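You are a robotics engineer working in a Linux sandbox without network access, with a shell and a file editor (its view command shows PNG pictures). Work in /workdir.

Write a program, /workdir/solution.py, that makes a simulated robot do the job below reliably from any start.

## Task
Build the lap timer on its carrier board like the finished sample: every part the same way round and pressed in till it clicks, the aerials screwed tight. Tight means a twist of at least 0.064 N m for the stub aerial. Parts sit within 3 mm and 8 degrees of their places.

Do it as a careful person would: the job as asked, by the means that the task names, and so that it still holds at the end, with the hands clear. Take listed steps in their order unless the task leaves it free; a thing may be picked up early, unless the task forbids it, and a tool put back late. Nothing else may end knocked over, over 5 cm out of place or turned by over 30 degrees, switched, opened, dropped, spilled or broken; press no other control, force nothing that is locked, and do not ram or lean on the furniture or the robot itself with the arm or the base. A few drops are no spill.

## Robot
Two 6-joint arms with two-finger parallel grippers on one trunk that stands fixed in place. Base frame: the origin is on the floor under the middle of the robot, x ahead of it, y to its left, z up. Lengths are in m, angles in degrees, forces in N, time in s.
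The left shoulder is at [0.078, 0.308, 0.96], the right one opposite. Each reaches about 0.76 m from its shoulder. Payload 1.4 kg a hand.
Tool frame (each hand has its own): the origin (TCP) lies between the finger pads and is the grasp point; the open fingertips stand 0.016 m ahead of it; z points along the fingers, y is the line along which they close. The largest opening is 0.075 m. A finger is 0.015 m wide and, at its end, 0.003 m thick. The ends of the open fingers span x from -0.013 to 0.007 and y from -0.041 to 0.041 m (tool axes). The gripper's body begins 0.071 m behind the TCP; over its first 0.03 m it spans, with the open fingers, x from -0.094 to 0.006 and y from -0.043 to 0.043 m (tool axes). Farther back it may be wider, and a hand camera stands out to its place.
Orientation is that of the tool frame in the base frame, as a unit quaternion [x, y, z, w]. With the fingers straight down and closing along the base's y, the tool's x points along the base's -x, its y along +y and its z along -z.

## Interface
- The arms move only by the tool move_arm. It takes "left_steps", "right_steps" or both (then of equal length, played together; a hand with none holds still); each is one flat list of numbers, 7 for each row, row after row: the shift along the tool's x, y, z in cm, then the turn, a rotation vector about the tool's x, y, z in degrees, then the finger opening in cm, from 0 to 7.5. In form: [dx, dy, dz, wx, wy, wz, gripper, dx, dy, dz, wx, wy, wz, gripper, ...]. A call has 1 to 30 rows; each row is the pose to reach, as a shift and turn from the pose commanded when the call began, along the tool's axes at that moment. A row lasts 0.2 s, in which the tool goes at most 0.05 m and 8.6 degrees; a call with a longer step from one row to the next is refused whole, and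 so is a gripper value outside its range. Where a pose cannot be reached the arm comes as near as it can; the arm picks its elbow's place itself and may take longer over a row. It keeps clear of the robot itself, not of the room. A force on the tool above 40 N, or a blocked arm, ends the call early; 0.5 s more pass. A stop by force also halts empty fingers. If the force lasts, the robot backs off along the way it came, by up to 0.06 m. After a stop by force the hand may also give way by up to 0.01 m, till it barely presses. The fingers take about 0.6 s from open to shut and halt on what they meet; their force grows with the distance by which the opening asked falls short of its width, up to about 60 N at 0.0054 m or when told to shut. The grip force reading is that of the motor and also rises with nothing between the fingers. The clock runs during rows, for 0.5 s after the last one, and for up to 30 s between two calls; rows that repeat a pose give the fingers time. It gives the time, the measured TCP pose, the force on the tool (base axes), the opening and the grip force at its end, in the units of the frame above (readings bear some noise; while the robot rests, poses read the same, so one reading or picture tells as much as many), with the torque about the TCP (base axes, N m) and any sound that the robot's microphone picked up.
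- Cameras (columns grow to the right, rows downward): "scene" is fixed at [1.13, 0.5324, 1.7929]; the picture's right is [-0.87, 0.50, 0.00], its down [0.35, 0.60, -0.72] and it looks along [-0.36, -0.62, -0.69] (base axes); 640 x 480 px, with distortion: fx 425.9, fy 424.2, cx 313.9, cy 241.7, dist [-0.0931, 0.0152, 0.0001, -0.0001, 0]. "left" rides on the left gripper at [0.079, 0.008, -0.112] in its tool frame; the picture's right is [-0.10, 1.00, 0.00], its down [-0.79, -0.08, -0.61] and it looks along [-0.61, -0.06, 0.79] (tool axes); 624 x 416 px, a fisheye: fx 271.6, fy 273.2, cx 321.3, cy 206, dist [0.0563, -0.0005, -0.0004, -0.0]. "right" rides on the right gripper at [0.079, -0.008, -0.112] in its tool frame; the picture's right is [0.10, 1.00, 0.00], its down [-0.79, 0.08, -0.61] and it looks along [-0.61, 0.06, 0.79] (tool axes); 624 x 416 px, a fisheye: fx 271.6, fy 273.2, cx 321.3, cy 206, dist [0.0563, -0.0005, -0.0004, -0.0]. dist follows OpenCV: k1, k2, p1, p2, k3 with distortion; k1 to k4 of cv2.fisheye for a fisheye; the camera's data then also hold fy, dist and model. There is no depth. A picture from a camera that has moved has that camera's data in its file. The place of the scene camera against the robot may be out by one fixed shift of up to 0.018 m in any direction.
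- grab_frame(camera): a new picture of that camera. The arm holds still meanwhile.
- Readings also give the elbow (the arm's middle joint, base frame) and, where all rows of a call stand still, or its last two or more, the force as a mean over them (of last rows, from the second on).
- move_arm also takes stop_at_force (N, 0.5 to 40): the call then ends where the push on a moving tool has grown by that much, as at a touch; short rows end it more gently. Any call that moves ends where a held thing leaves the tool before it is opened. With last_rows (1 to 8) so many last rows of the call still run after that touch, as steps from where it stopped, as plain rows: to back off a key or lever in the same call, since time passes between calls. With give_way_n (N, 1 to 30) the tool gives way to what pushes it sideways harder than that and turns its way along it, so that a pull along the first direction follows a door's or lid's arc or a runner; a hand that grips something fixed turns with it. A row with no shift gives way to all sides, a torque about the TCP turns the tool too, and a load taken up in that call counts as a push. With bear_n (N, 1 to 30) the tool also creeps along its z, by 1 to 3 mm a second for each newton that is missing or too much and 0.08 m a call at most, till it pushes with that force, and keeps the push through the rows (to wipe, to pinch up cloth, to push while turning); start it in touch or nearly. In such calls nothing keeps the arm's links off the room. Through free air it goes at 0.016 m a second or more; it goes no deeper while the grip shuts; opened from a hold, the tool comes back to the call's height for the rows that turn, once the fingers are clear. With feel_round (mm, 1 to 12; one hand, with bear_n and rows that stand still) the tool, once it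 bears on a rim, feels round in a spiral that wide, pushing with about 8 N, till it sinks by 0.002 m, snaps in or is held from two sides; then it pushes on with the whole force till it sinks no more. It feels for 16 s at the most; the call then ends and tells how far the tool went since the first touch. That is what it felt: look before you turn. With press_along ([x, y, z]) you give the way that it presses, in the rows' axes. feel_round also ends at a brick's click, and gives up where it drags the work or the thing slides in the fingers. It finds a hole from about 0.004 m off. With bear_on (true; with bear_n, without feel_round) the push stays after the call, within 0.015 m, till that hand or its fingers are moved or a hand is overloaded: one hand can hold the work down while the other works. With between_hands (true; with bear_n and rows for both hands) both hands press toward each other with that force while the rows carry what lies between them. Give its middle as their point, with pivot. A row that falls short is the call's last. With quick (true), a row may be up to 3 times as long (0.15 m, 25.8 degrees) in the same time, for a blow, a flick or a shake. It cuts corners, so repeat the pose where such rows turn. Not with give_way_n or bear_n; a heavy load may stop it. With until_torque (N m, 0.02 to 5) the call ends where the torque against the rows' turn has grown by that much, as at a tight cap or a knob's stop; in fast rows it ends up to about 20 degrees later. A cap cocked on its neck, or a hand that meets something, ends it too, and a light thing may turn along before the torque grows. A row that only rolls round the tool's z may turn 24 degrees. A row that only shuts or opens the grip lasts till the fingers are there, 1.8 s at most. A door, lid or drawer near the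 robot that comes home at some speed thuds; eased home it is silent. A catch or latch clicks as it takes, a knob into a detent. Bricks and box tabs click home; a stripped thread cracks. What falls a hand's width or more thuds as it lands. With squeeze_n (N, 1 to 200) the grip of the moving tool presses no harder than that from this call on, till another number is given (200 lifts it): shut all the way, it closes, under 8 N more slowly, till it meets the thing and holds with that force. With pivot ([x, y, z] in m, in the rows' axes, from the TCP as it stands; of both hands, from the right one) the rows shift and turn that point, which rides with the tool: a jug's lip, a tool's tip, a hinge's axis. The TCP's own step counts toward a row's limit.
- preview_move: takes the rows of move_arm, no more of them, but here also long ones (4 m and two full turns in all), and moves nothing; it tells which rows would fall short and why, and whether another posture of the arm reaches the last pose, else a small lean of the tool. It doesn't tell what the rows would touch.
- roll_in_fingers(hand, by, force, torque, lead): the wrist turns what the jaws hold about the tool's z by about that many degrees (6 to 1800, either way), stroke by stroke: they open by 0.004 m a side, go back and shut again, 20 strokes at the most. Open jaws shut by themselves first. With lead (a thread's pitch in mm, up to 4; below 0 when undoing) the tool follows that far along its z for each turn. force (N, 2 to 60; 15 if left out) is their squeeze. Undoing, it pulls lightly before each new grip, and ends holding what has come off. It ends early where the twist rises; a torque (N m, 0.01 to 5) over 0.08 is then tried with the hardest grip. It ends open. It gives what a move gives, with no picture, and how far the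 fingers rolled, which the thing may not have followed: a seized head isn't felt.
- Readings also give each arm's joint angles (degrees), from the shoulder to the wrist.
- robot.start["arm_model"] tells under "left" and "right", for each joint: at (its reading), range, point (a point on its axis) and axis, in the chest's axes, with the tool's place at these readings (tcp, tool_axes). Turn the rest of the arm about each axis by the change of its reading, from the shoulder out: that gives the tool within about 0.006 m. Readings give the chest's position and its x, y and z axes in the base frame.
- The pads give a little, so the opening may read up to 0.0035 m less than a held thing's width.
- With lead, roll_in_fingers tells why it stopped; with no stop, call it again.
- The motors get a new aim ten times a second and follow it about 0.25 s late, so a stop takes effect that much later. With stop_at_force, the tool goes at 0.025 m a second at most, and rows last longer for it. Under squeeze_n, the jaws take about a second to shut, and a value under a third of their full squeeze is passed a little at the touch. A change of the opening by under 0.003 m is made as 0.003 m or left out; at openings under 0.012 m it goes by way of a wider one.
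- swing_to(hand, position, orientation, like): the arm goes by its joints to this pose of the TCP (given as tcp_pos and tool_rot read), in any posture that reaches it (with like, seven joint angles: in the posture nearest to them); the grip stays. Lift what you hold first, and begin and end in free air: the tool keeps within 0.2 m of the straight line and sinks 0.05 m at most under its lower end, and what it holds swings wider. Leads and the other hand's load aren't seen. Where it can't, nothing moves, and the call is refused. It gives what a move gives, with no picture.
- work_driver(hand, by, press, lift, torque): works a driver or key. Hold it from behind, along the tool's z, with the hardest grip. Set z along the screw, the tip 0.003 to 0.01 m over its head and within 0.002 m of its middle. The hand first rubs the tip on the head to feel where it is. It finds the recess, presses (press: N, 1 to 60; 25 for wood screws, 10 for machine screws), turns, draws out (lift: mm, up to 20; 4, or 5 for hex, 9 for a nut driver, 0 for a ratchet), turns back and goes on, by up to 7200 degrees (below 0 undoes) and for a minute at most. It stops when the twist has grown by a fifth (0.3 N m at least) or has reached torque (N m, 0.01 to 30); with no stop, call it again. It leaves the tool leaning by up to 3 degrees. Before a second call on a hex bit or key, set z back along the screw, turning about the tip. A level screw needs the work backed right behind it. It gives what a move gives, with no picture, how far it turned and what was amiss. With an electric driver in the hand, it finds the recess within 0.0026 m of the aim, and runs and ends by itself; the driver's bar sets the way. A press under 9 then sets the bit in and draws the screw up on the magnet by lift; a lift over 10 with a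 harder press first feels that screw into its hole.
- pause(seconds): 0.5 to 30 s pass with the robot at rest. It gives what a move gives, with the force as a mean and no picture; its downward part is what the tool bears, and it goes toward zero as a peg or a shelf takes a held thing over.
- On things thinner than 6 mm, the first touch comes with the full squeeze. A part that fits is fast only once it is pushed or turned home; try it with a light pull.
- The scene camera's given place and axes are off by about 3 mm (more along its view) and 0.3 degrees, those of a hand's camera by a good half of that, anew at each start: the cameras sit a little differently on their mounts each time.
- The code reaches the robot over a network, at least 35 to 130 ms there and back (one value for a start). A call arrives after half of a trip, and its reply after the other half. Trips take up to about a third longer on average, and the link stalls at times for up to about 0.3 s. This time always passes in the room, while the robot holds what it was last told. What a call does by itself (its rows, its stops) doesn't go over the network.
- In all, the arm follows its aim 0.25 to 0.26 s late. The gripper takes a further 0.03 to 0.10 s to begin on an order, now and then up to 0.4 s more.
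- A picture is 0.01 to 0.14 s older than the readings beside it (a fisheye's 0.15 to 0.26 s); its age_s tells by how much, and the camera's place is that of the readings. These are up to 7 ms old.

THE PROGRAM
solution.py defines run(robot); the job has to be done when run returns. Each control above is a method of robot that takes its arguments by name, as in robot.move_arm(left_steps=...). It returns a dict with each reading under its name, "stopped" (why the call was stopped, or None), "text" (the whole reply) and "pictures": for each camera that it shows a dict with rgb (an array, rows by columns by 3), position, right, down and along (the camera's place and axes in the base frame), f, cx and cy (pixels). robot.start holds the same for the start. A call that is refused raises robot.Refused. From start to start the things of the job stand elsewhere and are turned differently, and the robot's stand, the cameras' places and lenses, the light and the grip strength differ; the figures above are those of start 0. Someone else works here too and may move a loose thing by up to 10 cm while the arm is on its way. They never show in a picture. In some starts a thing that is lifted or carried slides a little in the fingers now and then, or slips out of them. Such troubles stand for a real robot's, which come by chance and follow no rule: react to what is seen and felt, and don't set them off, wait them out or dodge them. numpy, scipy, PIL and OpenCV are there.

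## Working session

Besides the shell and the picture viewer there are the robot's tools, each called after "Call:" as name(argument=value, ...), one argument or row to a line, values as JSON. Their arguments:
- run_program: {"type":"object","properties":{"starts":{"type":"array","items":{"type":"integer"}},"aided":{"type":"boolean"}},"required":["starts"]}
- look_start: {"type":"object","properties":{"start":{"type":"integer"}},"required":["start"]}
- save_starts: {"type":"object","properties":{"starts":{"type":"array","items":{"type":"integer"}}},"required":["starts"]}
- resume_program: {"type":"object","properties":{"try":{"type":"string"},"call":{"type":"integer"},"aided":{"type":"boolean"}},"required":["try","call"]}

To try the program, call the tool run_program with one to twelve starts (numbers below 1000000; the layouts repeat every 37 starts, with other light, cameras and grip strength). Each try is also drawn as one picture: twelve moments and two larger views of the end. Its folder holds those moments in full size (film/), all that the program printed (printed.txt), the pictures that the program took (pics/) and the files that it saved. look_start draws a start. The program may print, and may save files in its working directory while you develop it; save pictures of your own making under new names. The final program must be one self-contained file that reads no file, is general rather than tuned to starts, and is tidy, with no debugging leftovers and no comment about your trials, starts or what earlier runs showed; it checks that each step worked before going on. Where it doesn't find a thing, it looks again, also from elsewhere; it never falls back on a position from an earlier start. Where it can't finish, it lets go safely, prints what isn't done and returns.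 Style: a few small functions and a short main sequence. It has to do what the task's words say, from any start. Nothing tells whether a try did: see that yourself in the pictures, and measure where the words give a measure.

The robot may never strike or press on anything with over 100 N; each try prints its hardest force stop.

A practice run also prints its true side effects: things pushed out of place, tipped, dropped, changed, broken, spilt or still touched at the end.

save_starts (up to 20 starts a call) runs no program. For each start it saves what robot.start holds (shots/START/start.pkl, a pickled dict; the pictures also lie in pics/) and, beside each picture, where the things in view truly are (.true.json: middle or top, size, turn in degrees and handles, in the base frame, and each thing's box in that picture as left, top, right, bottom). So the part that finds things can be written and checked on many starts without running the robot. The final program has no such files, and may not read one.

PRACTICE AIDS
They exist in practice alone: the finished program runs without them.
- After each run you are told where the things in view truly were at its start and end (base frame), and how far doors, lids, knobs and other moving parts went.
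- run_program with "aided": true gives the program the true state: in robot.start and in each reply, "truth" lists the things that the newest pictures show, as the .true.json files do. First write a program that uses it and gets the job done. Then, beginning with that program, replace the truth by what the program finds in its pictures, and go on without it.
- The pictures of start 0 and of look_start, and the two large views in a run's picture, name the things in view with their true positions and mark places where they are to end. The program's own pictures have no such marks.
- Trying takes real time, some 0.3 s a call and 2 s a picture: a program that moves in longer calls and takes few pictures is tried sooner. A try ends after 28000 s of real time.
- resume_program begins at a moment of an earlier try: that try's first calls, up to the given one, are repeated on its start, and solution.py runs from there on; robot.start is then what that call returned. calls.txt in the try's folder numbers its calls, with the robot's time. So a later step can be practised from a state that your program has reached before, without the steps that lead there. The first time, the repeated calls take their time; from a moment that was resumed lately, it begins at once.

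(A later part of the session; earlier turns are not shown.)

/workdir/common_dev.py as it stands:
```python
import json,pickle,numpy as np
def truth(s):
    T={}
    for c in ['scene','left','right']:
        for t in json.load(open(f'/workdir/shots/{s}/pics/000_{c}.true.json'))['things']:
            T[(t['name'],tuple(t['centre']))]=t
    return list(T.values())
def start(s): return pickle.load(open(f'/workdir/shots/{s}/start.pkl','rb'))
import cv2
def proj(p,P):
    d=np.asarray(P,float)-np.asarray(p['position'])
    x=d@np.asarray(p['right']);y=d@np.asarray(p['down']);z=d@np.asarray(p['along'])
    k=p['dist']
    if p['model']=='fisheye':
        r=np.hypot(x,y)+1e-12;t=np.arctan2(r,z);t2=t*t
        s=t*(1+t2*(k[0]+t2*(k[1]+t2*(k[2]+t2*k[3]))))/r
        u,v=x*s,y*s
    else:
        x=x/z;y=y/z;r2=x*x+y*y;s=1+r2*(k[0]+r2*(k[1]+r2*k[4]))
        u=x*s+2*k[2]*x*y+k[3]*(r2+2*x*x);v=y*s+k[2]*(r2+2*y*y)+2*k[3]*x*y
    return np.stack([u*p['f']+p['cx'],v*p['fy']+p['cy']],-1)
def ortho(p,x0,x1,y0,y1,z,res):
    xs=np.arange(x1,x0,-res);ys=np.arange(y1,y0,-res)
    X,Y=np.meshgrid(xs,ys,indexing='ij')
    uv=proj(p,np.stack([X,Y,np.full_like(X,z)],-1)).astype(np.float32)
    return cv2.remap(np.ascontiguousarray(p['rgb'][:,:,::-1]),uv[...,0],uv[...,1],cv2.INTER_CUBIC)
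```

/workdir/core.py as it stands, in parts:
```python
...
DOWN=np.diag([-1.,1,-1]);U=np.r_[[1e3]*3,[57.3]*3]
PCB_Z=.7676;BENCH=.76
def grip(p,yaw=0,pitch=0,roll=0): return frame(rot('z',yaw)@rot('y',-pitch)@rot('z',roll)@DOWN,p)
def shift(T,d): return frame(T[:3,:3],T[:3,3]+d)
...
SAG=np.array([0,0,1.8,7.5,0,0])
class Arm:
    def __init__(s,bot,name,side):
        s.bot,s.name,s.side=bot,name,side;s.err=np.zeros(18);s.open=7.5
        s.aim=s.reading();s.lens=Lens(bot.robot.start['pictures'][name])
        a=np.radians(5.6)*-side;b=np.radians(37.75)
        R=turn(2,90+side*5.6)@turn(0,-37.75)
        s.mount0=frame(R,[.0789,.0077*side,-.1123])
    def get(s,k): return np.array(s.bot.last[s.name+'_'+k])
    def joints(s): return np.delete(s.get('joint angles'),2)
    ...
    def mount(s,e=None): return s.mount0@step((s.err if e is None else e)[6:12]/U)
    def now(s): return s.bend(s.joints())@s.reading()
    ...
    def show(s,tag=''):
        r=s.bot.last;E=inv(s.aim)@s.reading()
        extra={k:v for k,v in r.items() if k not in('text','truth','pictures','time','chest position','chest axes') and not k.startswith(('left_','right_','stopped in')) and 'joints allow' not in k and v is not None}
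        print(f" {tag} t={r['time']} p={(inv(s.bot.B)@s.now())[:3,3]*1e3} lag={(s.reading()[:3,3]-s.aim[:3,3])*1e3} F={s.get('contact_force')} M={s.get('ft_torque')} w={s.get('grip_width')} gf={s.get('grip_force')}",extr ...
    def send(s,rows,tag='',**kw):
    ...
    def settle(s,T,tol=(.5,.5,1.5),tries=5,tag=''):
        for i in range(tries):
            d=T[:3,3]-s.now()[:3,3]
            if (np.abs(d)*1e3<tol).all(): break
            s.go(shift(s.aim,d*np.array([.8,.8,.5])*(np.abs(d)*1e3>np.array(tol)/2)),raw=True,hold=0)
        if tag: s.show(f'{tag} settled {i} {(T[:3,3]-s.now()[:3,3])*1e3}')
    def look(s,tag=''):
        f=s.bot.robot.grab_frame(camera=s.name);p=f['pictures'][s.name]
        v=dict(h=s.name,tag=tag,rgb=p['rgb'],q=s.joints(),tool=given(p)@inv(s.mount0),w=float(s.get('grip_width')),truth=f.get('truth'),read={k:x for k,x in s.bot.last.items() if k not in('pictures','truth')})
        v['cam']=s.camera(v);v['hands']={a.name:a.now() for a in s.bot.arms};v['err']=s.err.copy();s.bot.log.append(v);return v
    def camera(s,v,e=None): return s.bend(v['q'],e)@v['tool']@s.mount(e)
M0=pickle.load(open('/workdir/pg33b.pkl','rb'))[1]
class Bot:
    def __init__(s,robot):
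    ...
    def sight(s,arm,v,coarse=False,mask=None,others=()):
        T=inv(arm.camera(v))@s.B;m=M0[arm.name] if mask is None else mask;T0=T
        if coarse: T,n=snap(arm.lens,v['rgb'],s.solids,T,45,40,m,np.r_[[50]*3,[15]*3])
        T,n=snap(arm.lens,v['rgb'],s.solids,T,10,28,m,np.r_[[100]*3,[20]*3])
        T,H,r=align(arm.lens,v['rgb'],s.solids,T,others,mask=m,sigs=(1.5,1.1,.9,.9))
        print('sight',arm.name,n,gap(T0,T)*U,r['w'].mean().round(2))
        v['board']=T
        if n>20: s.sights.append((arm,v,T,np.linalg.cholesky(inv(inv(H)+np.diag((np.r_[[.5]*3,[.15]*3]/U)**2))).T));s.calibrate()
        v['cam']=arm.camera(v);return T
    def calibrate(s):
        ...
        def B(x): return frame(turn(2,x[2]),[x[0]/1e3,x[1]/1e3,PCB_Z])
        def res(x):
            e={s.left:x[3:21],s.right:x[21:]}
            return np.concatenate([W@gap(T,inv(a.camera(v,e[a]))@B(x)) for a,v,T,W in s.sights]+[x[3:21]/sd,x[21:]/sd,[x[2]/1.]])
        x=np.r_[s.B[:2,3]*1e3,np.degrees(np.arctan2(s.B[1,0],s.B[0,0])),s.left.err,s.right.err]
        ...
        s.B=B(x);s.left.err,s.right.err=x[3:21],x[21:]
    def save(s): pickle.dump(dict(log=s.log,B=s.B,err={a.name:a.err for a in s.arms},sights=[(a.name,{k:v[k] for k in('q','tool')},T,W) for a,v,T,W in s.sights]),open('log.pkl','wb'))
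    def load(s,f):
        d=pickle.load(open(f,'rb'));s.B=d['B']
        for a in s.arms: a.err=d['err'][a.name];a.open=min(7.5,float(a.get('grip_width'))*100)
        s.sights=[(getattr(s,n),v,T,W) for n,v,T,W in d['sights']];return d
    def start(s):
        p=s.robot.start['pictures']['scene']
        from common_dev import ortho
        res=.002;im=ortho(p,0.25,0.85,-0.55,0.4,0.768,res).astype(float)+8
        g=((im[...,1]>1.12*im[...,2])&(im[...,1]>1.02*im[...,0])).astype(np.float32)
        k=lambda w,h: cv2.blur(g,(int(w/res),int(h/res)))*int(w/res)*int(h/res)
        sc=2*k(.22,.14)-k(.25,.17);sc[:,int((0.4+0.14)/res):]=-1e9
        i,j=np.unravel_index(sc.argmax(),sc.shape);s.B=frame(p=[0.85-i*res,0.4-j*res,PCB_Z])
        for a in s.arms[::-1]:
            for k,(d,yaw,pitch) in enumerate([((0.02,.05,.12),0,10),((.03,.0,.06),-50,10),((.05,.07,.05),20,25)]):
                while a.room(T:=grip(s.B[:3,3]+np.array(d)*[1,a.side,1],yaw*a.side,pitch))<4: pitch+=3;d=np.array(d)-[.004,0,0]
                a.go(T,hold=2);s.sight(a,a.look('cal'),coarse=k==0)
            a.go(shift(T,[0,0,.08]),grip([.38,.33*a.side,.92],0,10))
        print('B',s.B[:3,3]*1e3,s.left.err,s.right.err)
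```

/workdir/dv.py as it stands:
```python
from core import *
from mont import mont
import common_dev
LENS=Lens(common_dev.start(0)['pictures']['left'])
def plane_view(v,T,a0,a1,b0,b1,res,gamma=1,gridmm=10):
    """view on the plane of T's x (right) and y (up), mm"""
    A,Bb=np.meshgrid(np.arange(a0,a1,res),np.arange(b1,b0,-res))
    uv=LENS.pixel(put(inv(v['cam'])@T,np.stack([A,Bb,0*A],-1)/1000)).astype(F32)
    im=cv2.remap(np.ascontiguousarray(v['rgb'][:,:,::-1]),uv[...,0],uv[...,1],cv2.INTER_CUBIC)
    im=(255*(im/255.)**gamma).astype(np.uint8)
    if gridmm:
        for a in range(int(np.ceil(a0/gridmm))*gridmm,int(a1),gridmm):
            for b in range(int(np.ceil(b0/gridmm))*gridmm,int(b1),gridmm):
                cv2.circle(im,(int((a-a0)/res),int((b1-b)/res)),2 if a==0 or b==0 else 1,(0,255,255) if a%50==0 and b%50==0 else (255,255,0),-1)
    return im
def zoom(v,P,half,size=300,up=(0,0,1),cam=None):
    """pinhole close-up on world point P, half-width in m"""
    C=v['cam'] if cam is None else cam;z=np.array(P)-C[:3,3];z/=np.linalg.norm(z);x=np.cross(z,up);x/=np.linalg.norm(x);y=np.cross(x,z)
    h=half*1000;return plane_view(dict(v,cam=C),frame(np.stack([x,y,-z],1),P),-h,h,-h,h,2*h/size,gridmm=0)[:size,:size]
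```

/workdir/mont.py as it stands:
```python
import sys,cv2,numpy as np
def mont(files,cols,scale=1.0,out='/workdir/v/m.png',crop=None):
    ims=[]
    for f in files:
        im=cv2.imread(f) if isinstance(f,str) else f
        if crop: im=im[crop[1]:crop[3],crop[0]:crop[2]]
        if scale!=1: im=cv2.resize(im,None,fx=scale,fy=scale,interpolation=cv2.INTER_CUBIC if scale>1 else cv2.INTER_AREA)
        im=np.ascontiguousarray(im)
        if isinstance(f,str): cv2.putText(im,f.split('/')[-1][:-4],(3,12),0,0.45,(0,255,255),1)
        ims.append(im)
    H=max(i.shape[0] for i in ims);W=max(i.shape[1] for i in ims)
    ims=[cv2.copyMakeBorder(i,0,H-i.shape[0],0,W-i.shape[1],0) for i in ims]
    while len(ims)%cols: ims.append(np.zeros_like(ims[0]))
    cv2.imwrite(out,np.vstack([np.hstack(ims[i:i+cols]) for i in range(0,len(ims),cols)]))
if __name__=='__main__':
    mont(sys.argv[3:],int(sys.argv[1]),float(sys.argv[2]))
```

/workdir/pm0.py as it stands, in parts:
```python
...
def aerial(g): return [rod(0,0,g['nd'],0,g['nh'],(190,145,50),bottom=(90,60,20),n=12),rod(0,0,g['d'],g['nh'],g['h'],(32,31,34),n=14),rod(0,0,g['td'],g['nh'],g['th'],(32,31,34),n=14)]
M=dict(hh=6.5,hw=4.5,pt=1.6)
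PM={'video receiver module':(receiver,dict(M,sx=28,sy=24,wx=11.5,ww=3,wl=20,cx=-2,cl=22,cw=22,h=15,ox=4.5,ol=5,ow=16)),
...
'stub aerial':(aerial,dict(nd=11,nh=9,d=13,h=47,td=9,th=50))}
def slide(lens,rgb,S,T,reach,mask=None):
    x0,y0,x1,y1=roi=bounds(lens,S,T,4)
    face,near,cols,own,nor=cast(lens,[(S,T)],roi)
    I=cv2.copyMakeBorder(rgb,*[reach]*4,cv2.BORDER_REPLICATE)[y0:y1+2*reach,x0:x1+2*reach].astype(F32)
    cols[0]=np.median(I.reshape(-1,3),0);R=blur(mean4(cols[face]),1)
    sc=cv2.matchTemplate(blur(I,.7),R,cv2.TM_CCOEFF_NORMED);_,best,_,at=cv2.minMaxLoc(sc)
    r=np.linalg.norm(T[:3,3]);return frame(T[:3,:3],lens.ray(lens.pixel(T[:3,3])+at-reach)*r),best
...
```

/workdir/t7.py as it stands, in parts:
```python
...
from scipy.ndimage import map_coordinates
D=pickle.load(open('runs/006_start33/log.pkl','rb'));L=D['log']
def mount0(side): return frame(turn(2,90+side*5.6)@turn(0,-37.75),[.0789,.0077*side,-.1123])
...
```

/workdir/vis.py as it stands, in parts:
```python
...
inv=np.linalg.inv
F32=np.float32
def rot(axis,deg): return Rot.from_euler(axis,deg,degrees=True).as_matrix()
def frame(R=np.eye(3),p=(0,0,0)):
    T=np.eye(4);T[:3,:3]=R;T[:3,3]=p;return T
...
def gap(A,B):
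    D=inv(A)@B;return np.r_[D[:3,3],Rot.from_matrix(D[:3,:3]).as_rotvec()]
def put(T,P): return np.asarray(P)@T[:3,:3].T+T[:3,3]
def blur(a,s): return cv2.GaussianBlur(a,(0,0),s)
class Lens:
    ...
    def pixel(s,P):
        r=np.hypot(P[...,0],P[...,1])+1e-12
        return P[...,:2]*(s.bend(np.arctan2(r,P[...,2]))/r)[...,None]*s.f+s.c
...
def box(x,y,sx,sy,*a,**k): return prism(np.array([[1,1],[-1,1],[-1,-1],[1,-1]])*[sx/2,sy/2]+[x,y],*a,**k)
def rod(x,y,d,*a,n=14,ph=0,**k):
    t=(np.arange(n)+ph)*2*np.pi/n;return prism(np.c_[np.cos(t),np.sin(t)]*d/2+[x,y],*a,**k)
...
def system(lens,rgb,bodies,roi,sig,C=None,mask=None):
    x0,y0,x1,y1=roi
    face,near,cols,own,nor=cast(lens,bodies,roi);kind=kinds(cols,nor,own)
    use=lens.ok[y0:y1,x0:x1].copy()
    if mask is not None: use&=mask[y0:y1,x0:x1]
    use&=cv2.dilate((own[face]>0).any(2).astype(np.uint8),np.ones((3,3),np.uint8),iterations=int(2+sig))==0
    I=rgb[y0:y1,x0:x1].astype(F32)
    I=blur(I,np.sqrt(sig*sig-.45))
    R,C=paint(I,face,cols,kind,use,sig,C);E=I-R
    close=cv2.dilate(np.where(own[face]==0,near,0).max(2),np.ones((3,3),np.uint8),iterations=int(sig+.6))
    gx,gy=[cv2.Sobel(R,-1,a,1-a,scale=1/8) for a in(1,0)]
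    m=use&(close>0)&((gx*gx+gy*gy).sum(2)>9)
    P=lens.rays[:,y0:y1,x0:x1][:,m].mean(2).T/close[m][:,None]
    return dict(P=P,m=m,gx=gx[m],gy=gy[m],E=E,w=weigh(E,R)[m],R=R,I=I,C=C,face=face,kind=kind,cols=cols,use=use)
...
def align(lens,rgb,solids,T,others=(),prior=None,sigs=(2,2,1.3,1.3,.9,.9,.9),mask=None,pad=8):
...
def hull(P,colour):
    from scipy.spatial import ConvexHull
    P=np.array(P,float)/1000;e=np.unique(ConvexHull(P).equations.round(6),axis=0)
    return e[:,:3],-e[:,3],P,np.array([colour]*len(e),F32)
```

View /workdir/v/m.png

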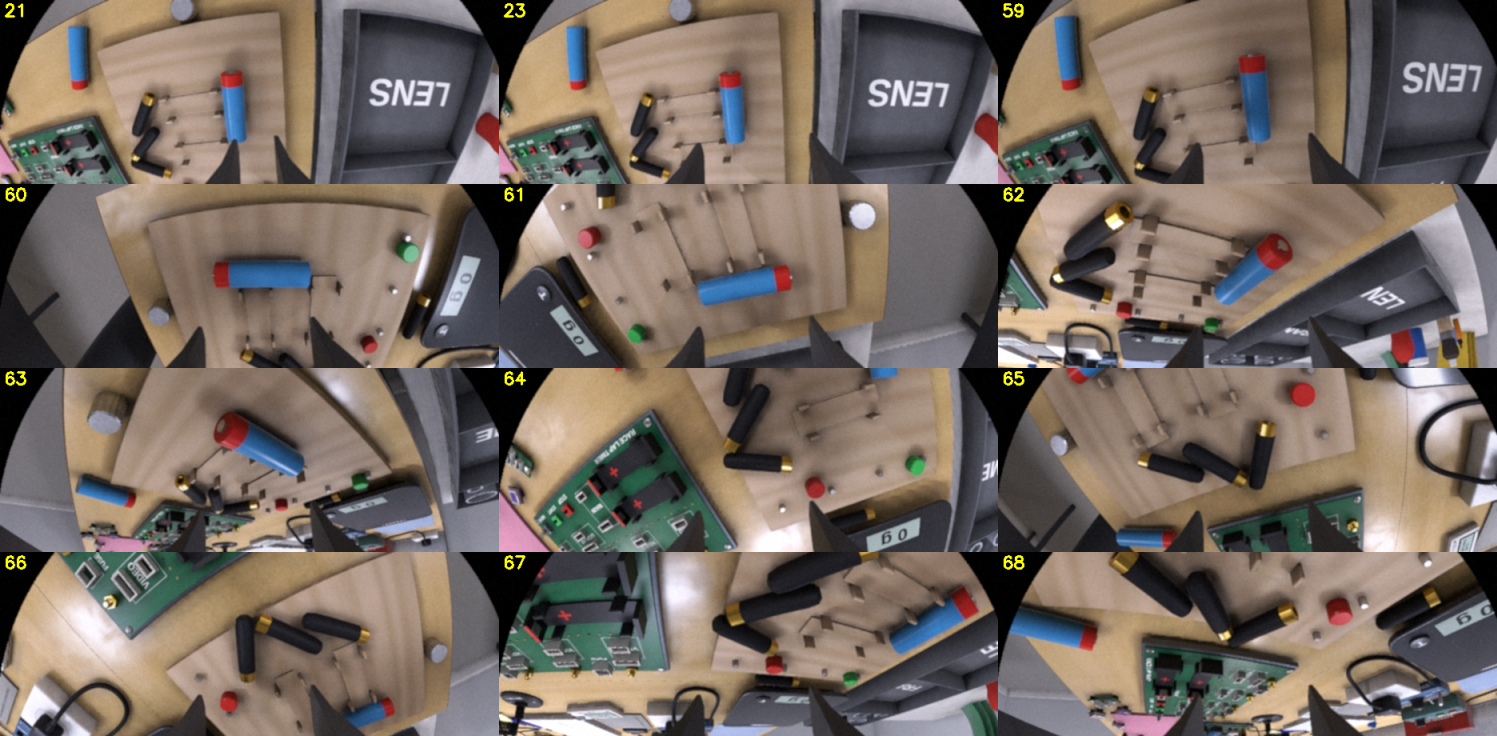

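```bash
cd /workdir && cat > t8.py <<'E'
from dv import *
D=pickle.load(open('runs/006_start33/log.pkl','rb'));L=D['log']
def hit(i,u,v,z):
    C=L[i]['cam'];r=C[:3,:3]@LENS.ray(np.array([u,v]));return C[:3,3]+r*(z-C[2,3])/r[2]
ims=[]
for i,u,v,z in [(61,(862-499)/.8,(214-184)/.8,.77),(63,107/.8,(413-368)/.8,.77),(60,159/.8,(311-184)/.8,.77),(61,(588-499)/.8,(237-184)/.8,.775),(68,(1338-998)/.8,(611-552)/.8,.775),(65,(1302-998)/.8,(394-368)/.8,.775),(60,407/.8,(250-184)/.8,.775),(67,(851-499)/.8,(678-552)/.8,.775)]:
    P=hit(i,u,v,z);print(P);ims.append(zoom(L[i],P,.02,300))
# sample
S=frame(p=D['B'][:3,3]+[.1,-.3,0])
for i,v in enumerate(L):
    if v['h']=='right':
        P=put(S,[-.05,-.075,.01]);px=LENS.pixel(put(inv(v['cam']),P));d=np.linalg.norm(v['cam'][:3,3]-P)
        if 60<px[0]<560 and 10<px[1]<200 and d<.26 and len(ims)<15: ims.append(zoom(v,P,.06,300));print(i,d)
mont(ims,5,1)
E
python3 t8.py
```

```text
[0.3  0.25 0.77]
[0.3  0.26 0.77]
[0.31 0.25 0.77]
[0.49 0.2  0.78]
[0.49 0.21 0.78]
[0.49 0.2  0.78]
[0.5  0.29 0.78]
[0.49 0.29 0.78]
51 0.25504774016564824
```

View /workdir/v/m.png

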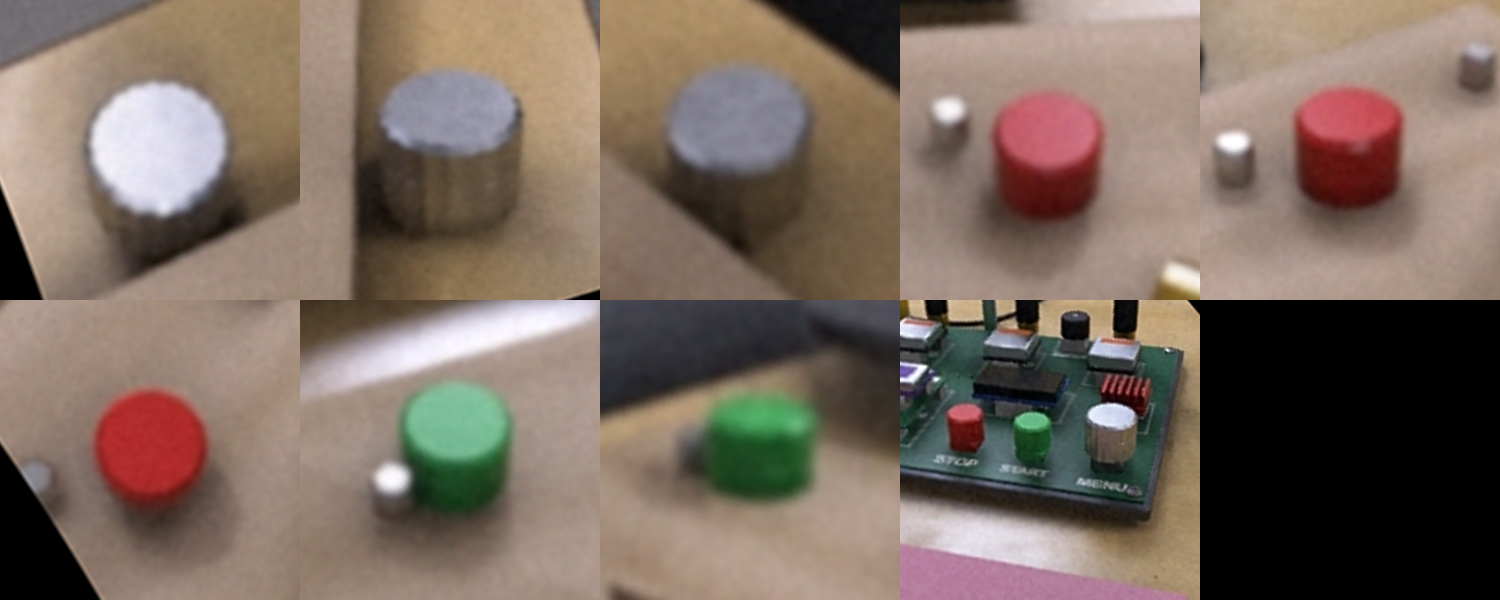

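```bash
cd /workdir && python3 - <<'E'
import re
s=open('vis.py').read()
s=s.replace("""    use&=cv2.dilate((own[face]>0).any(2).astype(np.uint8),np.ones((3,3),np.uint8),iterations=int(2+sig))==0
""","")
s=s.replace("""    m=use&(close>0)&((gx*gx+gy*gy).sum(2)>9)
""","""    front=cv2.dilate(np.where(own[face]>0,near,0).max(2),np.ones((3,3),np.uint8),iterations=int(sig+1.2))
    m=use&(close>front*.985)&((gx*gx+gy*gy).sum(2)>9)
""")
open('vis.py','w').write(s)
s=open('core.py').read()
s=s.replace("M0=pickle.load(open('/workdir/pg33b.pkl','rb'))[1]\n","")
s=s.replace("class Arm:","""SECTIONS=np.array([(16,5,-6,3),(-13,6.6,-30.7,7),(-38,7,-55,17),(-48,7,-95,23),(-71,7,-95,24)])
DARK=(40,38,40)
def hand(w):
    S=[box(-44,0,100,86,-101,-69,DARK)]
    for s in(1,-1):
        R=[[[a,s*(w/2+t0),z] for a,t0 in((xf,.4),(xf,t),(xb,t),(xb,.5))] for z,xf,xb,t in SECTIONS]
        S+=[hull(a+b,DARK) for a,b in zip(R,R[1:])]
    return S
class Arm:""")
s=s.replace("    def camera(s,v,e=None)","""    def mask(s,w,fingers=True):
        m=np.zeros((s.lens.h,s.lens.w),np.uint8);M=inv(s.mount())
        for k,b in enumerate(hand(w)):
            if fingers or k not in(1,2,5,6): cv2.fillConvexPoly(m,cv2.convexHull(s.lens.pixel(put(M,b[2])).round().astype(np.int32)),1)
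        m[int(s.lens.pixel(put(M,[.006,0,-.066]))[1]):]=1
        return cv2.dilate(m,np.ones((7,7),np.uint8))==0
    def fingers(s,v):
        from scipy.ndimage import map_coordinates
        G=blur(v['rgb'].astype(F32).mean(2),.7);M=inv(s.mount0);out=[];z=np.arange(14,-37,-2.);k=np.arange(-9,9.01,.1)
        xf,xb,t=[np.interp(-z,-SECTIONS[:,0],c) for c in SECTIONS.T[1:]]
        for side in(1,-1):
            for P,way in((np.c_[xf,side*(v['w']*500+t),z],side),(np.c_[xb,side*(v['w']*500+.5+0*z),z][:11],-side)):
                P=put(M,P/1000);u=s.lens.pixel(P);n=np.gradient(u,axis=0)[:,::-1]*[1,-1];n*=np.sign(n[:,:1])*way/np.linalg.norm(n,axis=1,keepdims=True)
                Q=u[:,None]+n[:,None]*k[:,None];pr=map_coordinates(G,[Q[...,1],Q[...,0]])
                g=(pr[:,10:]-pr[:,:-10])*(np.minimum.accumulate(pr,1)[:,:-10]<70)/(pr[:,:-10]+20)
                J=np.stack([((s.lens.pixel(P-e)-u)*n).sum(1)*10 for e in np.eye(3)*1e-4],1)
                out.append(np.c_[k[5:-5][g.argmax(1)],J]*np.clip(g.max(1)/.4,0,1)[:,None])
        A=np.concatenate(out);x=least_squares(lambda x:np.r_[A[:,1:]@x-A[:,0],x*.15],np.zeros(3),loss='cauchy',f_scale=.4).x
        s.tips.append(put(M,[0,0,0])-x/1000)
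    def fit(s,v,solids,T,sd,others=(),sigs=(2,2,1.3,1.3,.9,.9,.9),tag=''):
        C=inv(v['cam']);w=v['w']*1000
        O=[(hand(w),inv(s.mount()))]+[(S,C@X) for S,X in others]
        T1,H,r=align(s.lens,v['rgb'],solids,C@T,O,np.diag((U/sd)**2),sigs,s.mask(w,False))
        v.setdefault('fits',[]).append((tag,T1))
        if tag: print(' fit',tag,gap(C@T,T1)*U,r['w'].mean().round(2),len(r['w']))
        return v['cam']@T1,H
    def camera(s,v,e=None)""")
s=s.replace("s.err=np.zeros(18);s.open=7.5","s.err=np.zeros(18);s.open=7.5;s.tips=[]")
s=s.replace("m=M0[arm.name] if mask is None else mask","m=arm.mask(v['w']*1000) if mask is None else mask")
s=s.replace("+[x[3:21]/sd,","+[(put(inv(a.mount(e[a])),[0,0,0])-np.median(a.tips,0))*1e3/[.15,.3,.8] for a in s.arms if a.tips]+[x[3:21]/sd,")
s=s.replace("a.go(T,hold=2);s.sight(a,a.look('cal'),coarse=k==0)","a.go(T,hold=2);v=a.look('cal');a.fingers(v);s.sight(a,v,coarse=k==0)")
s=s.replace("dict(log=s.log,B=s.B,","dict(log=s.log,B=s.B,tips={a.name:a.tips for a in s.arms},aim={a.name:a.aim for a in s.arms},")
s=s.replace("a.err=d['err'][a.name];","a.err=d['err'][a.name];a.tips=d['tips'][a.name];")
open('core.py','w').write(s)
s=open('pm0.py').read()
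a=s.index("M=dict(hh");b=s.index("def slide")
s=s[:a]+"""def cap(g): return [rod(0,0,g['d'],0,g['h'],g['c'],tuple(x+10 for x in g['c']),n=20)]
M=dict(hh=6.4,hw=4.5,pt=1.6)
PM={'video receiver module':(receiver,dict(M,sx=28,sy=24,wx=11.66,ww=3.3,wl=20,cx=-2.05,cl=21.3,cw=22.1,h=15,ox=4.4,ol=5,ow=17)),
'green processor module':(processor,dict(M,sx=48,sy=22,wx=19,ww=4.15,wl=16.4,a=8,al=17.7,b=-8,bl=11.7,sh=6.8,ux=-20.1,ul=6.8,uw=8.3,uh=10.8,kx=.4,ks=8.7)),
'purple logger module':(logger,dict(M,sx=24,sy=22,wx=9.3,ww=3.3,wl=18.7,cx=-2.16,cl=16.5,cw=20.8,h=13,ox=-2,ol=11,ow=13.1)),
'blue display module':(display,dict(M,sx=26,sy=40,wx=10.6,ww=3.1,wl=28.5,cx=-2.3,cl=20,cw=38.9,h=14)),
'red power module':(power,dict(M,sx=24,sy=20,wx=9.1,ww=3.3,wl=16.6,cx=-3,cl=17.2,fp=3.53,fw=1.15,h=16,fb=10)),
'round buzzer':(buzzer,dict(px=10,py=10,hh=6.8,d=16,h=17,dd=3.3)),
'yellow fuse':(fuse,dict(px=9,py=11,hh=6.8,sx=12,sy=14,h=20)),
'round cell':(cell,dict(d=18,d2=18.1,r=21.4,e=31.7,bd=7,be=33)),
'stub aerial':(aerial,dict(nd=11.4,nh=8.15,d=13,h=47.6,td=7.5,th=50)),
'red cap':(cap,dict(d=14,h=11,c=(170,30,30))),'green cap':(cap,dict(d=14,h=11,c=(45,140,60))),'knob':(cap,dict(d=19,h=15,c=(120,110,105)))}
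SOL={k:f(g) for k,(f,g) in PM.items()}
"""+s[b:]
open('pm0.py','w').write(s)
E
cat > solution.py <<'E'
import sys; sys.path.insert(0,'/workdir')
from core import *
from pm0 import *
def run(robot):
    b=Bot(robot);b.start();L,R=b.arms
    try: go(b,L,R)
    finally: b.save()
def pose(b,T):
    return gap(np.eye(4),inv(b.B)@T)*U
def go(b,L,R):
    name='video receiver module';S=SOL[name]
    t=min([t for t in b.robot.start['truth'] if t['name']==name],key=lambda t:np.hypot(t['centre'][0]-.456,t['centre'][1]+.221))
    P=frame(rot('z',t['yaw']+90),[*t['centre'][:2],.76]);pitch=25
    G=grip([0,0,0],0,pitch);G=shift(G,np.array([0,0,.003])-G[:3,:3]@[.005,0,.016]-[.003,0,0]);print(G)
    R.go(shift(P@G,[0,0,.1]),shift(P@G,[0,0,.025]),g=4.2,hold=2,tag='over')
    v=R.look('pre');T,sc=slide(R.lens,v['rgb'],S,inv(v['cam'])@P,20);Q,H=R.fit(v,S,v['cam']@T,np.r_[3,3,3,2,2,5],tag='pre');print(gap(P,Q)*U)
    c=v['cam'][:3,3];p=Q[:3,3];P=frame(rot('z',np.degrees(np.arctan2(Q[1,0],Q[0,0]))),p)
    R.go(shift(P@G,[0,0,.004]),v=.01,tag='down');R.settle(P@G,tag='down');v=R.look('down');Q,H=R.fit(v,S,P,np.r_[3,3,3,2,2,5],tag='down')
    R.go(R.aim,raw=True,g=0,hold=3,tag='shut',squeeze_n=30);v=R.look('shut');Q,H=R.fit(v,S,Q,np.r_[3,3,3,2,2,5],tag='shut');I=inv(R.now())@Q
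    R.go(shift(R.now(),[0,0,.06]),tag='lift');v=R.look('lift');Q,H=R.fit(v,S,R.now()@I,np.r_[3,3,3,2,2,5],tag='lift');I=inv(R.now())@Q;print('in hand',gap(inv(G),I)*U)
    K=lambda dz: b.B@frame(p=[.03,-.027,dz/1000])
    L.go(grip(K(0)[:3,3]+[0,.10,.08],-90,20),tag='observer')
    R.go(K(50)@inv(I),K(16)@inv(I),tag='hover',hold=2)
    for k,dz in enumerate((10,10)):
        v=R.look('hover');T=b.sight(R,v,others=[(S,inv(R.mount())@I)]);v['cam']=b.B@inv(T)
        Q,H=R.fit(v,S,v['cam']@inv(R.mount())@I,np.r_[3,3,3,2,2,5],[(b.solids,b.B)],tag='own');print('own',pose(b,Q))
        u=L.look('obs');O=[(hand(v['w']*1e3),inv(u['cam'])@R.now()),(S,inv(u['cam'])@Q)];T=b.sight(L,u,others=O);u['cam']=b.B@inv(T)
        Q2,H=L.fit(u,S,Q,np.r_[3,3,3,2,2,5],[(b.solids,b.B),(hand(v['w']*1e3),v['cam']@inv(R.mount()))],tag='obs');print('obs',pose(b,Q2))
        D=K(dz)@inv(Q2);R.go(R.aim@inv(R.now())@D@R.now(),raw=True,tag='fix')
E
```

```text
(no output)
```

Call:
run_program(
  starts=[33],
  aided=true,
)

```text
start 33: the program ran to its end; ended at 49 s after 33 calls; force stops 0; side effects: lt receiver3 is still touched; picture: runs/007_start33/film.png
truly, at the start (base frame, m): video receiver module middle [0.314, -0.233, 0.771], turned -94.0 degrees; video receiver module middle [0.358, -0.408, 0.774], turned 173.0 degrees; video receiver module middle [0.287, -0.142, 0.768], turned 138.0 degrees; video receiver module middle [0.456, -0.221, 0.768], turned -109.0 degrees; green processor module middle [0.317, -0.06, 0.768], turned 112.0 degrees; purple logger module middle [0.339, -0.112, 0.767], turned 141.0 degrees; blue display module middle [0.481, -0.159, 0.767], turned -42.0 degrees; red power module middle [0.321, -0.528, 0.768], turned -116.0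 degrees; round buzzer middle [0.313, -0.37, 0.775], turned -96.0 degrees; yellow fuse middle [0.351, -0.474, 0.766], turned 56.0 degrees; round cell middle [0.388, 0.275, 0.779], turned 176.0 degrees; round cell middle [0.312, 0.124, 0.769], turned -21.0 degrees; stub aerial middle [0.449, 0.167, 0.776], turned 152.0 degrees; stub aerial middle [0.416, 0.173, 0.776], turned 37.0 degrees; stub aerial middle [0.385, 0.182, 0.776], turned 50.0 degrees; stub aerial middle [0.536, 0.223, 0.766], turned -5.0 degrees
truly, at the end (base frame, m): video receiver module middle [0.358, -0.408, 0.774], turned 173.0 degrees; video receiver module middle [0.49, -0.024, 0.819], turned -90.0 degrees; green processor module middle [0.317, -0.06, 0.768], turned 112.0 degrees; blue display module middle [0.481, -0.159, 0.767], turned -42.0 degrees; red power module middle [0.321, -0.528, 0.768], turned -116.0 degrees; round buzzer middle [0.313, -0.37, 0.775], turned -96.0 degrees; yellow fuse middle [0.351, -0.474, 0.766], turned 56.0 degrees; round cell middle [0.388, 0.275, 0.779], turned 176.0 degrees; round cell middle [0.312, 0.124, 0.769], turned -21.0 degrees; stub aerial middle [0.449, 0.167, 0.776], turned 152.0 degrees; stub aerial middle [0.416, 0.173, 0.776], turned 37.0 degrees; stub aerial middle [0.385, 0.182, 0.776], turned 50.0 degrees; stub aerial middle [0.536, 0.223, 0.766], turned -5.0 degrees; red key cap middle [0.486, 0.2, 0.775], turned 106.0 degrees; green key cap middle [0.497, 0.291, 0.775], turned -8.0 degrees; menu knob middle [0.299, 0.245, 0.768], turned 31.0 degrees
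 over t=31.0 p=[  -3.92 -218.76   38.24] lag=[1.04 1.04 1.25] F=[ 1.1 -0.3  0.8] M=[ 0.02  0.02 -0.01] w=0.042 gf=0.1 
 fit pre [ 4.6   0.56 -3.62  0.21 -0.64  0.51] 0.27 1219
[ 5.05  0.   -3.14  0.21 -0.64  0.51]
 down t=32.5 p=[   1.17 -220.71   15.81] lag=[1.42 0.79 2.92] F=[0.4 0.5 0.3] M=[ 0.    0.06 -0.02] w=0.042 gf=0.1 
 down settled 3 [ 0.08  0.41 -0.73] t=34.8 p=[  -0.27 -221.94    9.6 ] lag=[0.93 0.84 2.22] F=[-0.3  0.2  0.3] M=[-0.06  0.01  0.03] w=0.042 gf=0.1 
 fit down [ 1.37 -0.06  0.05  0.1  -0.89 -0.57] 0.31 1369
 shut t=37.1 p=[  -0.66 -221.84    8.37] lag=[0.53 0.94 1.02] F=[1.8 0.  0.9] M=[-0.02  0.07 -0.02] w=0.023 gf=26.6 
 fit shut [-0.22 -0.21  0.45 -0.23 -0.12  0.56] 0.25 1231
 lift t=38.3 p=[  -0.68 -221.77   66.37] lag=[-0.04  0.05 -1.98] F=[-1.2  0.  -0.8] M=[ 0.   -0.01  0.02] w=0.023 gf=27.1 
 fit lift [ 0.44 -0.25 -0.44 -0.64  0.38 -0.22] 0.36 1182
in hand [ 1.9  -0.14  0.55 -0.9  -0.49 -0.43]
 observer t=41.8 p=[30.64 73.81 81.82] lag=[0.25 0.81 1.8 ] F=[-1.1  0.8 -0.8] M=[0.02 0.01 0.04] w=0.075 gf=0.0 
 hover t=43.8 p=[ 30.88 -24.03  58.7 ] lag=[ 8.04  3.15 23.47] F=[-3.3 -2.4  3.6] M=[ 0.19 -0.3  -0.04] w=0.023 gf=26.3 {'right hand out of reach, approached as far as the arm can': 'row 7 (row 7: the arm would meet the other arm; short by 0.007 m and 0.0 degrees)'}
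sight right 205 [-2.26  0.43 -1.8  -0.03  0.18  0.07] 0.41
 fit own [ 0.55  0.   -0.06  0.56 -0.47  0.59] 0.33 1246
own [ 40.91 -23.8   42.08   1.76  -2.83   0.16]
sight left 87 [ 0.45 -0.29 -0.24  0.02 -0.35 -0.5 ] 0.44
 fit obs [-1.11 -0.68 -0.93  0.02 -0.16  4.47] 0.38 164
obs [ 40.33 -25.21  41.07   1.67  -3.05   4.51]
 fix t=46.1 p=[ 31.46 -23.76  59.57] lag=[10.51 -0.37 30.1 ] F=[-3.1 -2.2  3.2] M=[ 0.18 -0.23 -0.01] w=0.023 gf=26.2 {'right hand out of reach, approached as far as the arm can': 'row 1 (row 1: the arm would meet the other arm; short by 0.032 m and 6.0 degrees)'}
sight right 198 [-0.88  0.54  0.2  -0.04  0.03  0.04] 0.42
 fit own [ 0.65  0.   -0.03  0.61 -0.86  0.58] 0.35 1246
own [ 40.71 -23.74  40.83   1.77  -3.13   0.17]
sight left 89 [-0.02 -0.14 -0.18 -0.01 -0.1  -0.4 ] 0.43
 fit obs [-0.83 -0.99  0.13 -0.01  0.09  3.5 ] 0.37 151
obs [ 39.96 -24.84  40.88   1.66  -3.09   3.68]
 fix t=48.5 p=[ 31.61 -23.99  59.44] lag=[10.39  0.04 29.94] F=[-1.6 -1.5  4.7] M=[ 0.21 -0.23  0.03] w=0.023 gf=26.1 {'right hand out of reach, approached as far as the arm can': 'row 1 (row 1: the arm would meet the other arm; short by 0.031 m and 5.0 degrees)'}
```

```bash
cd /workdir && head -12 runs/007_start33/printed.txt && cat > sh.py <<'E'
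from dv import *
from pm0 import *
import sys
def load(r): 
    import glob
    return pickle.load(open(sorted(glob.glob(f'runs/{int(r):03d}_*/log.pkl'))[0],'rb'))
def crop(v,T,half=45,k=3):
    x,y=LENS.pixel(T[:3,3]).round().astype(int);im=cv2.copyMakeBorder(v['rgb'][:,:,::-1],half,half,half,half,0)[max(y,0):y+2*half,max(x,0):x+2*half]
    im=cv2.resize(im,(2*half*k,2*half*k),interpolation=cv2.INTER_CUBIC);return (255*(im/255.)**.75).astype(np.uint8)
E
python3 -c "
from sh import *
L=load(7)['log'];ims=[]
for v in L[6:12]: ims.append(v['rgb'][:,:,::-1])
mont(ims,3,.85)"
```

```text
sight right 156 [ 0.16 -6.28  2.74  1.42  3.84 -0.62] 0.39
sight right 205 [-0.98  1.22  0.25 -0.03 -0.05 -0.02] 0.34
sight right 181 [ 0.28 -1.97  0.29 -0.1   0.06 -0.4 ] 0.33
sight left 144 [-9.86  1.61  1.18  0.47  0.58  2.14] 0.42
sight left 193 [-2.06 -1.9   1.04  0.14  0.27 -0.19] 0.38
sight left 174 [ 0.37  0.81 -0.01 -0.17  0.04  0.36] 0.45
B [455.16   0.55 767.6 ] [-0.74  0.39 -0.71 -0.92 -0.6  -2.56  0.7  -1.7  -0.95  0.09  0.07  0.04 -0.    0.1  -0.03 -0.09 -0.    0.  ] [ 1.21  0.17 -0.27 -2.43  3.15 -0.33  1.88 -0.93 -0.27  0.03  0.   -0.02  0.    0.01 -0.03 -0.08  0.    0.  ]
[[-0.91  0.    0.42 -0.01]
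 [ 0.    1.    0.    0.  ]
 [-0.42  0.   -0.91  0.02]
 [ 0.    0.    0.    1.  ]]
 over t=31.0 p=[  -3.92 -218.76   38.24] lag=[1.04 1.04 1.25] F=[ 1.1 -0.3  0.8] M=[ 0.02  0.02 -0.01] w=0.042 gf=0.1 
```

View /workdir/v/m.png

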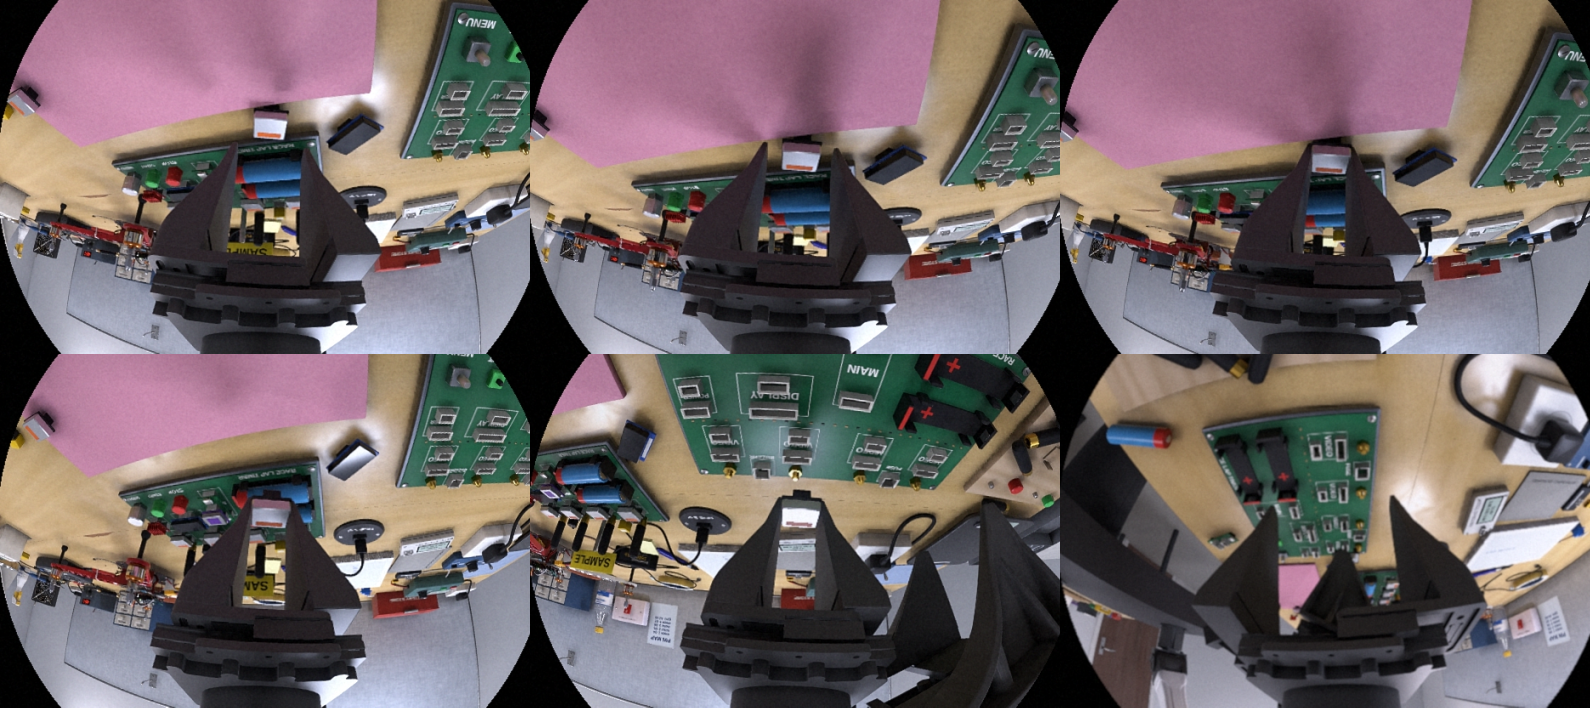

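```bash
cd /workdir && cut -c1-110 runs/007_start33/calls.txt | tail -14; python3 - <<'E'
s=open('core.py').read()
s=s.replace("""print(f" {tag} t={r['time']}""","""print(f" {tag} t={r['time']}/{time.time()-T0:.0f}/{time.process_time():.0f}""").replace("PCB_Z=.7676","T0=time.time();PCB_Z=.7676")
open('core.py','w').write(s)
E
cat > solution.py <<'E'
import sys; sys.path.insert(0,'/workdir')
from core import *
from pm0 import *
def run(robot):
    b=Bot(robot);d=b.load('/workdir/runs/007_start33/log.pkl');L,R=b.arms
    try: go(b,L,R,d)
    finally: b.save()
def pose(b,T):
    return gap(np.eye(4),inv(b.B)@T)*U
def go(b,L,R,d):
    name='video receiver module';S=SOL[name];I=R.mount()@d['log'][9]['fits'][0][1]
    K=lambda dz,dx=0,dy=0: b.B@frame(p=[.03+dx/1e3,-.027+dy/1e3,dz/1000])
    L.go(grip(K(0)[:3,3]+[-.07,.12,.03],-50,0),tag='observer')
    R.go(K(50)@inv(I),K(14)@inv(I),tag='hover',hold=2)
    def see(obs=True):
        nonlocal I
        v=R.look('hover');O=[(S,inv(R.mount())@I)]
        T,H,r=align(R.lens,v['rgb'],b.solids,inv(v['cam'])@b.B,O,mask=R.mask(v['w']*1e3),sigs=(2,1.5,1.1,.9));v['board']=T;print('board',gap(inv(v['cam'])@b.B,T)*U);v['cam']=b.B@inv(T)
        Q,H=R.fit(v,S,v['cam']@inv(R.mount())@I,np.r_[3,3,3,2,2,5],[(b.solids,b.B)],tag='own');print('OWN',pose(b,Q)-[30,-27,0,0,0,0]);I=R.mount()@inv(v['cam'])@Q
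        if obs:
            u=L.look('obs');O=[(hand(v['w']*1e3),inv(u['cam'])@R.now()),(S,inv(u['cam'])@Q)]
            T,H,r=align(L.lens,u['rgb'],b.solids,inv(u['cam'])@b.B,O,mask=L.mask(75),sigs=(2,1.5,1.1,.9));u['board']=T;u['cam']=b.B@inv(T)
            Q2,H=L.fit(u,S,Q,np.r_[3,3,3,.5,.5,.5],[(b.solids,b.B),(hand(v['w']*1e3),v['cam']@inv(R.mount()))],tag='obs');print('OBS',pose(b,Q2)-[30,-27,0,0,0,0])
        return Q
    for dz in(11,10):
        Q=see();T=K(dz)@inv(Q)@R.now()
        R.go(R.aim@inv(R.now())@T,raw=True,tag='fix');R.settle(T,tol=(.3,.3,3),tag='fix')
    Q=see()
    for k in range(7):
        R.go(shift(R.aim,[0,0,-.004]),raw=True,tag='push',v=.002)
        if k%2: see()
    R.go(R.aim,raw=True,g=4,hold=3,tag='open');R.go(shift(R.now(),[0,0,.03]),tag='up');R.look()
E
```

```text
20 34.8 s move_arm
21 34.9 s grab_frame
22 37.1 s move_arm
23 37.1 s grab_frame
24 38.3 s move_arm
25 38.4 s grab_frame
26 41.8 s move_arm
27 43.8 s move_arm
28 43.8 s grab_frame
29 44.7 s grab_frame
30 46.1 s move_arm
31 46.1 s grab_frame
32 47.2 s grab_frame
33 48.5 s move_arm
```

Call:
resume_program(
  try="runs/007_start33",
  call=25,
  aided=true,
)

```text
start 33: the program crashed; ended at 38 s after 0 calls; force stops 0; side effects: lt receiver3 is still touched; picture: runs/008_start33/film.png
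truly, at the start (base frame, m): video receiver module middle [0.314, -0.233, 0.771], turned -94.0 degrees; video receiver module middle [0.358, -0.408, 0.774], turned 173.0 degrees; video receiver module middle [0.287, -0.142, 0.768], turned 138.0 degrees; video receiver module middle [0.456, -0.221, 0.768], turned -109.0 degrees; green processor module middle [0.317, -0.06, 0.768], turned 112.0 degrees; purple logger module middle [0.339, -0.112, 0.767], turned 141.0 degrees; blue display module middle [0.481, -0.159, 0.767], turned -42.0 degrees; red power module middle [0.321, -0.528, 0.768], turned -116.0 degrees; round buzzer middle [0.313, -0.37, 0.775], turned -96.0 degrees; yellow fuse middle [0.351, -0.474, 0.766], turned 56.0 degrees; round cell middle [0.388, 0.275, 0.779], turned 176.0 degrees; round cell middle [0.312, 0.124, 0.769], turned -21.0 degrees; stub aerial middle [0.449, 0.167, 0.776], turned 152.0 degrees; stub aerial middle [0.416, 0.173, 0.776], turned 37.0 degrees; stub aerial middle [0.385, 0.182, 0.776], turned 50.0 degrees; stub aerial middle [0.536, 0.223, 0.766], turned -5.0 degrees
truly, at the end (base frame, m): video receiver module middle [0.314, -0.233, 0.771], turned -94.0 degrees; video receiver module middle [0.358, -0.408, 0.774], turned 173.0 degrees; video receiver module middle [0.287, -0.142, 0.768], turned 138.0 degrees; video receiver module middle [0.456, -0.222, 0.826], turned -109.0 degrees; green processor module middle [0.317, -0.06, 0.768], turned 112.0 degrees; purple logger module middle [0.339, -0.112, 0.767], turned 141.0 degrees; blue display module middle [0.481, -0.159, 0.767], turned -42.0 degrees; round buzzer middle [0.313, -0.37, 0.775], turned -96.0 degrees; yellow fuse middle [0.351, -0.474, 0.766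], turned 56.0 degrees; round cell middle [0.388, 0.275, 0.779], turned 176.0 degrees; round cell middle [0.312, 0.124, 0.769], turned -21.0 degrees; stub aerial middle [0.449, 0.167, 0.776], turned 152.0 degrees; stub aerial middle [0.416, 0.173, 0.776], turned 37.0 degrees; stub aerial middle [0.385, 0.182, 0.776], turned 50.0 degrees; stub aerial middle [0.536, 0.223, 0.766], turned -5.0 degrees; red key cap middle [0.486, 0.2, 0.775], turned 106.0 degrees
Traceback (most recent call last):
  File "solution.py", line 5, in run
    b=Bot(robot);d=b.load('/workdir/runs/007_start33/log.pkl');L,R=b.arms
  File "/workdir/core.py", line 125, in __init__
    s.left,s.right=s.arms=Arm(s,'left',1),Arm(s,'right',-1);s.solids=board()
                          ~~~^^^^^^^^^^^^
  File "/workdir/core.py", line 45, in __init__
    s.aim=s.reading();s.lens=Lens(bot.robot.start['pictures'][name])
                                  ~~~~~~~~~~~~~~~~~~~~~~~~~~~^^^^^^
KeyError: 'left'
```

```bash
cd /workdir && cat runs/008*/printed.txt | cut -c1-220 | head -30
```

```text
Traceback (most recent call last):
  File "solution.py", line 5, in run
    b=Bot(robot);d=b.load('/workdir/runs/007_start33/log.pkl');L,R=b.arms
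  File "/workdir/core.py", line 125, in __init__
    s.left,s.right=s.arms=Arm(s,'left',1),Arm(s,'right',-1);s.solids=board()
                          ~~~^^^^^^^^^^^^
  File "/workdir/core.py", line 45, in __init__
    s.aim=s.reading();s.lens=Lens(bot.robot.start['pictures'][name])
                                  ~~~~~~~~~~~~~~~~~~~~~~~~~~~^^^^^^
KeyError: 'left'
```

```bash
cd /workdir && python3 - <<'E'
s=open('core.py').read()
s=s.replace("s.lens=Lens(bot.robot.start['pictures'][name])","s.lens=Lens(bot.robot.start.get('pictures',{}).get(name) or pickle.load(open('/workdir/shots/0/start.pkl','rb'))['pictures']['left'])")
open('core.py','w').write(s)
E
```

```text
(no output)
```

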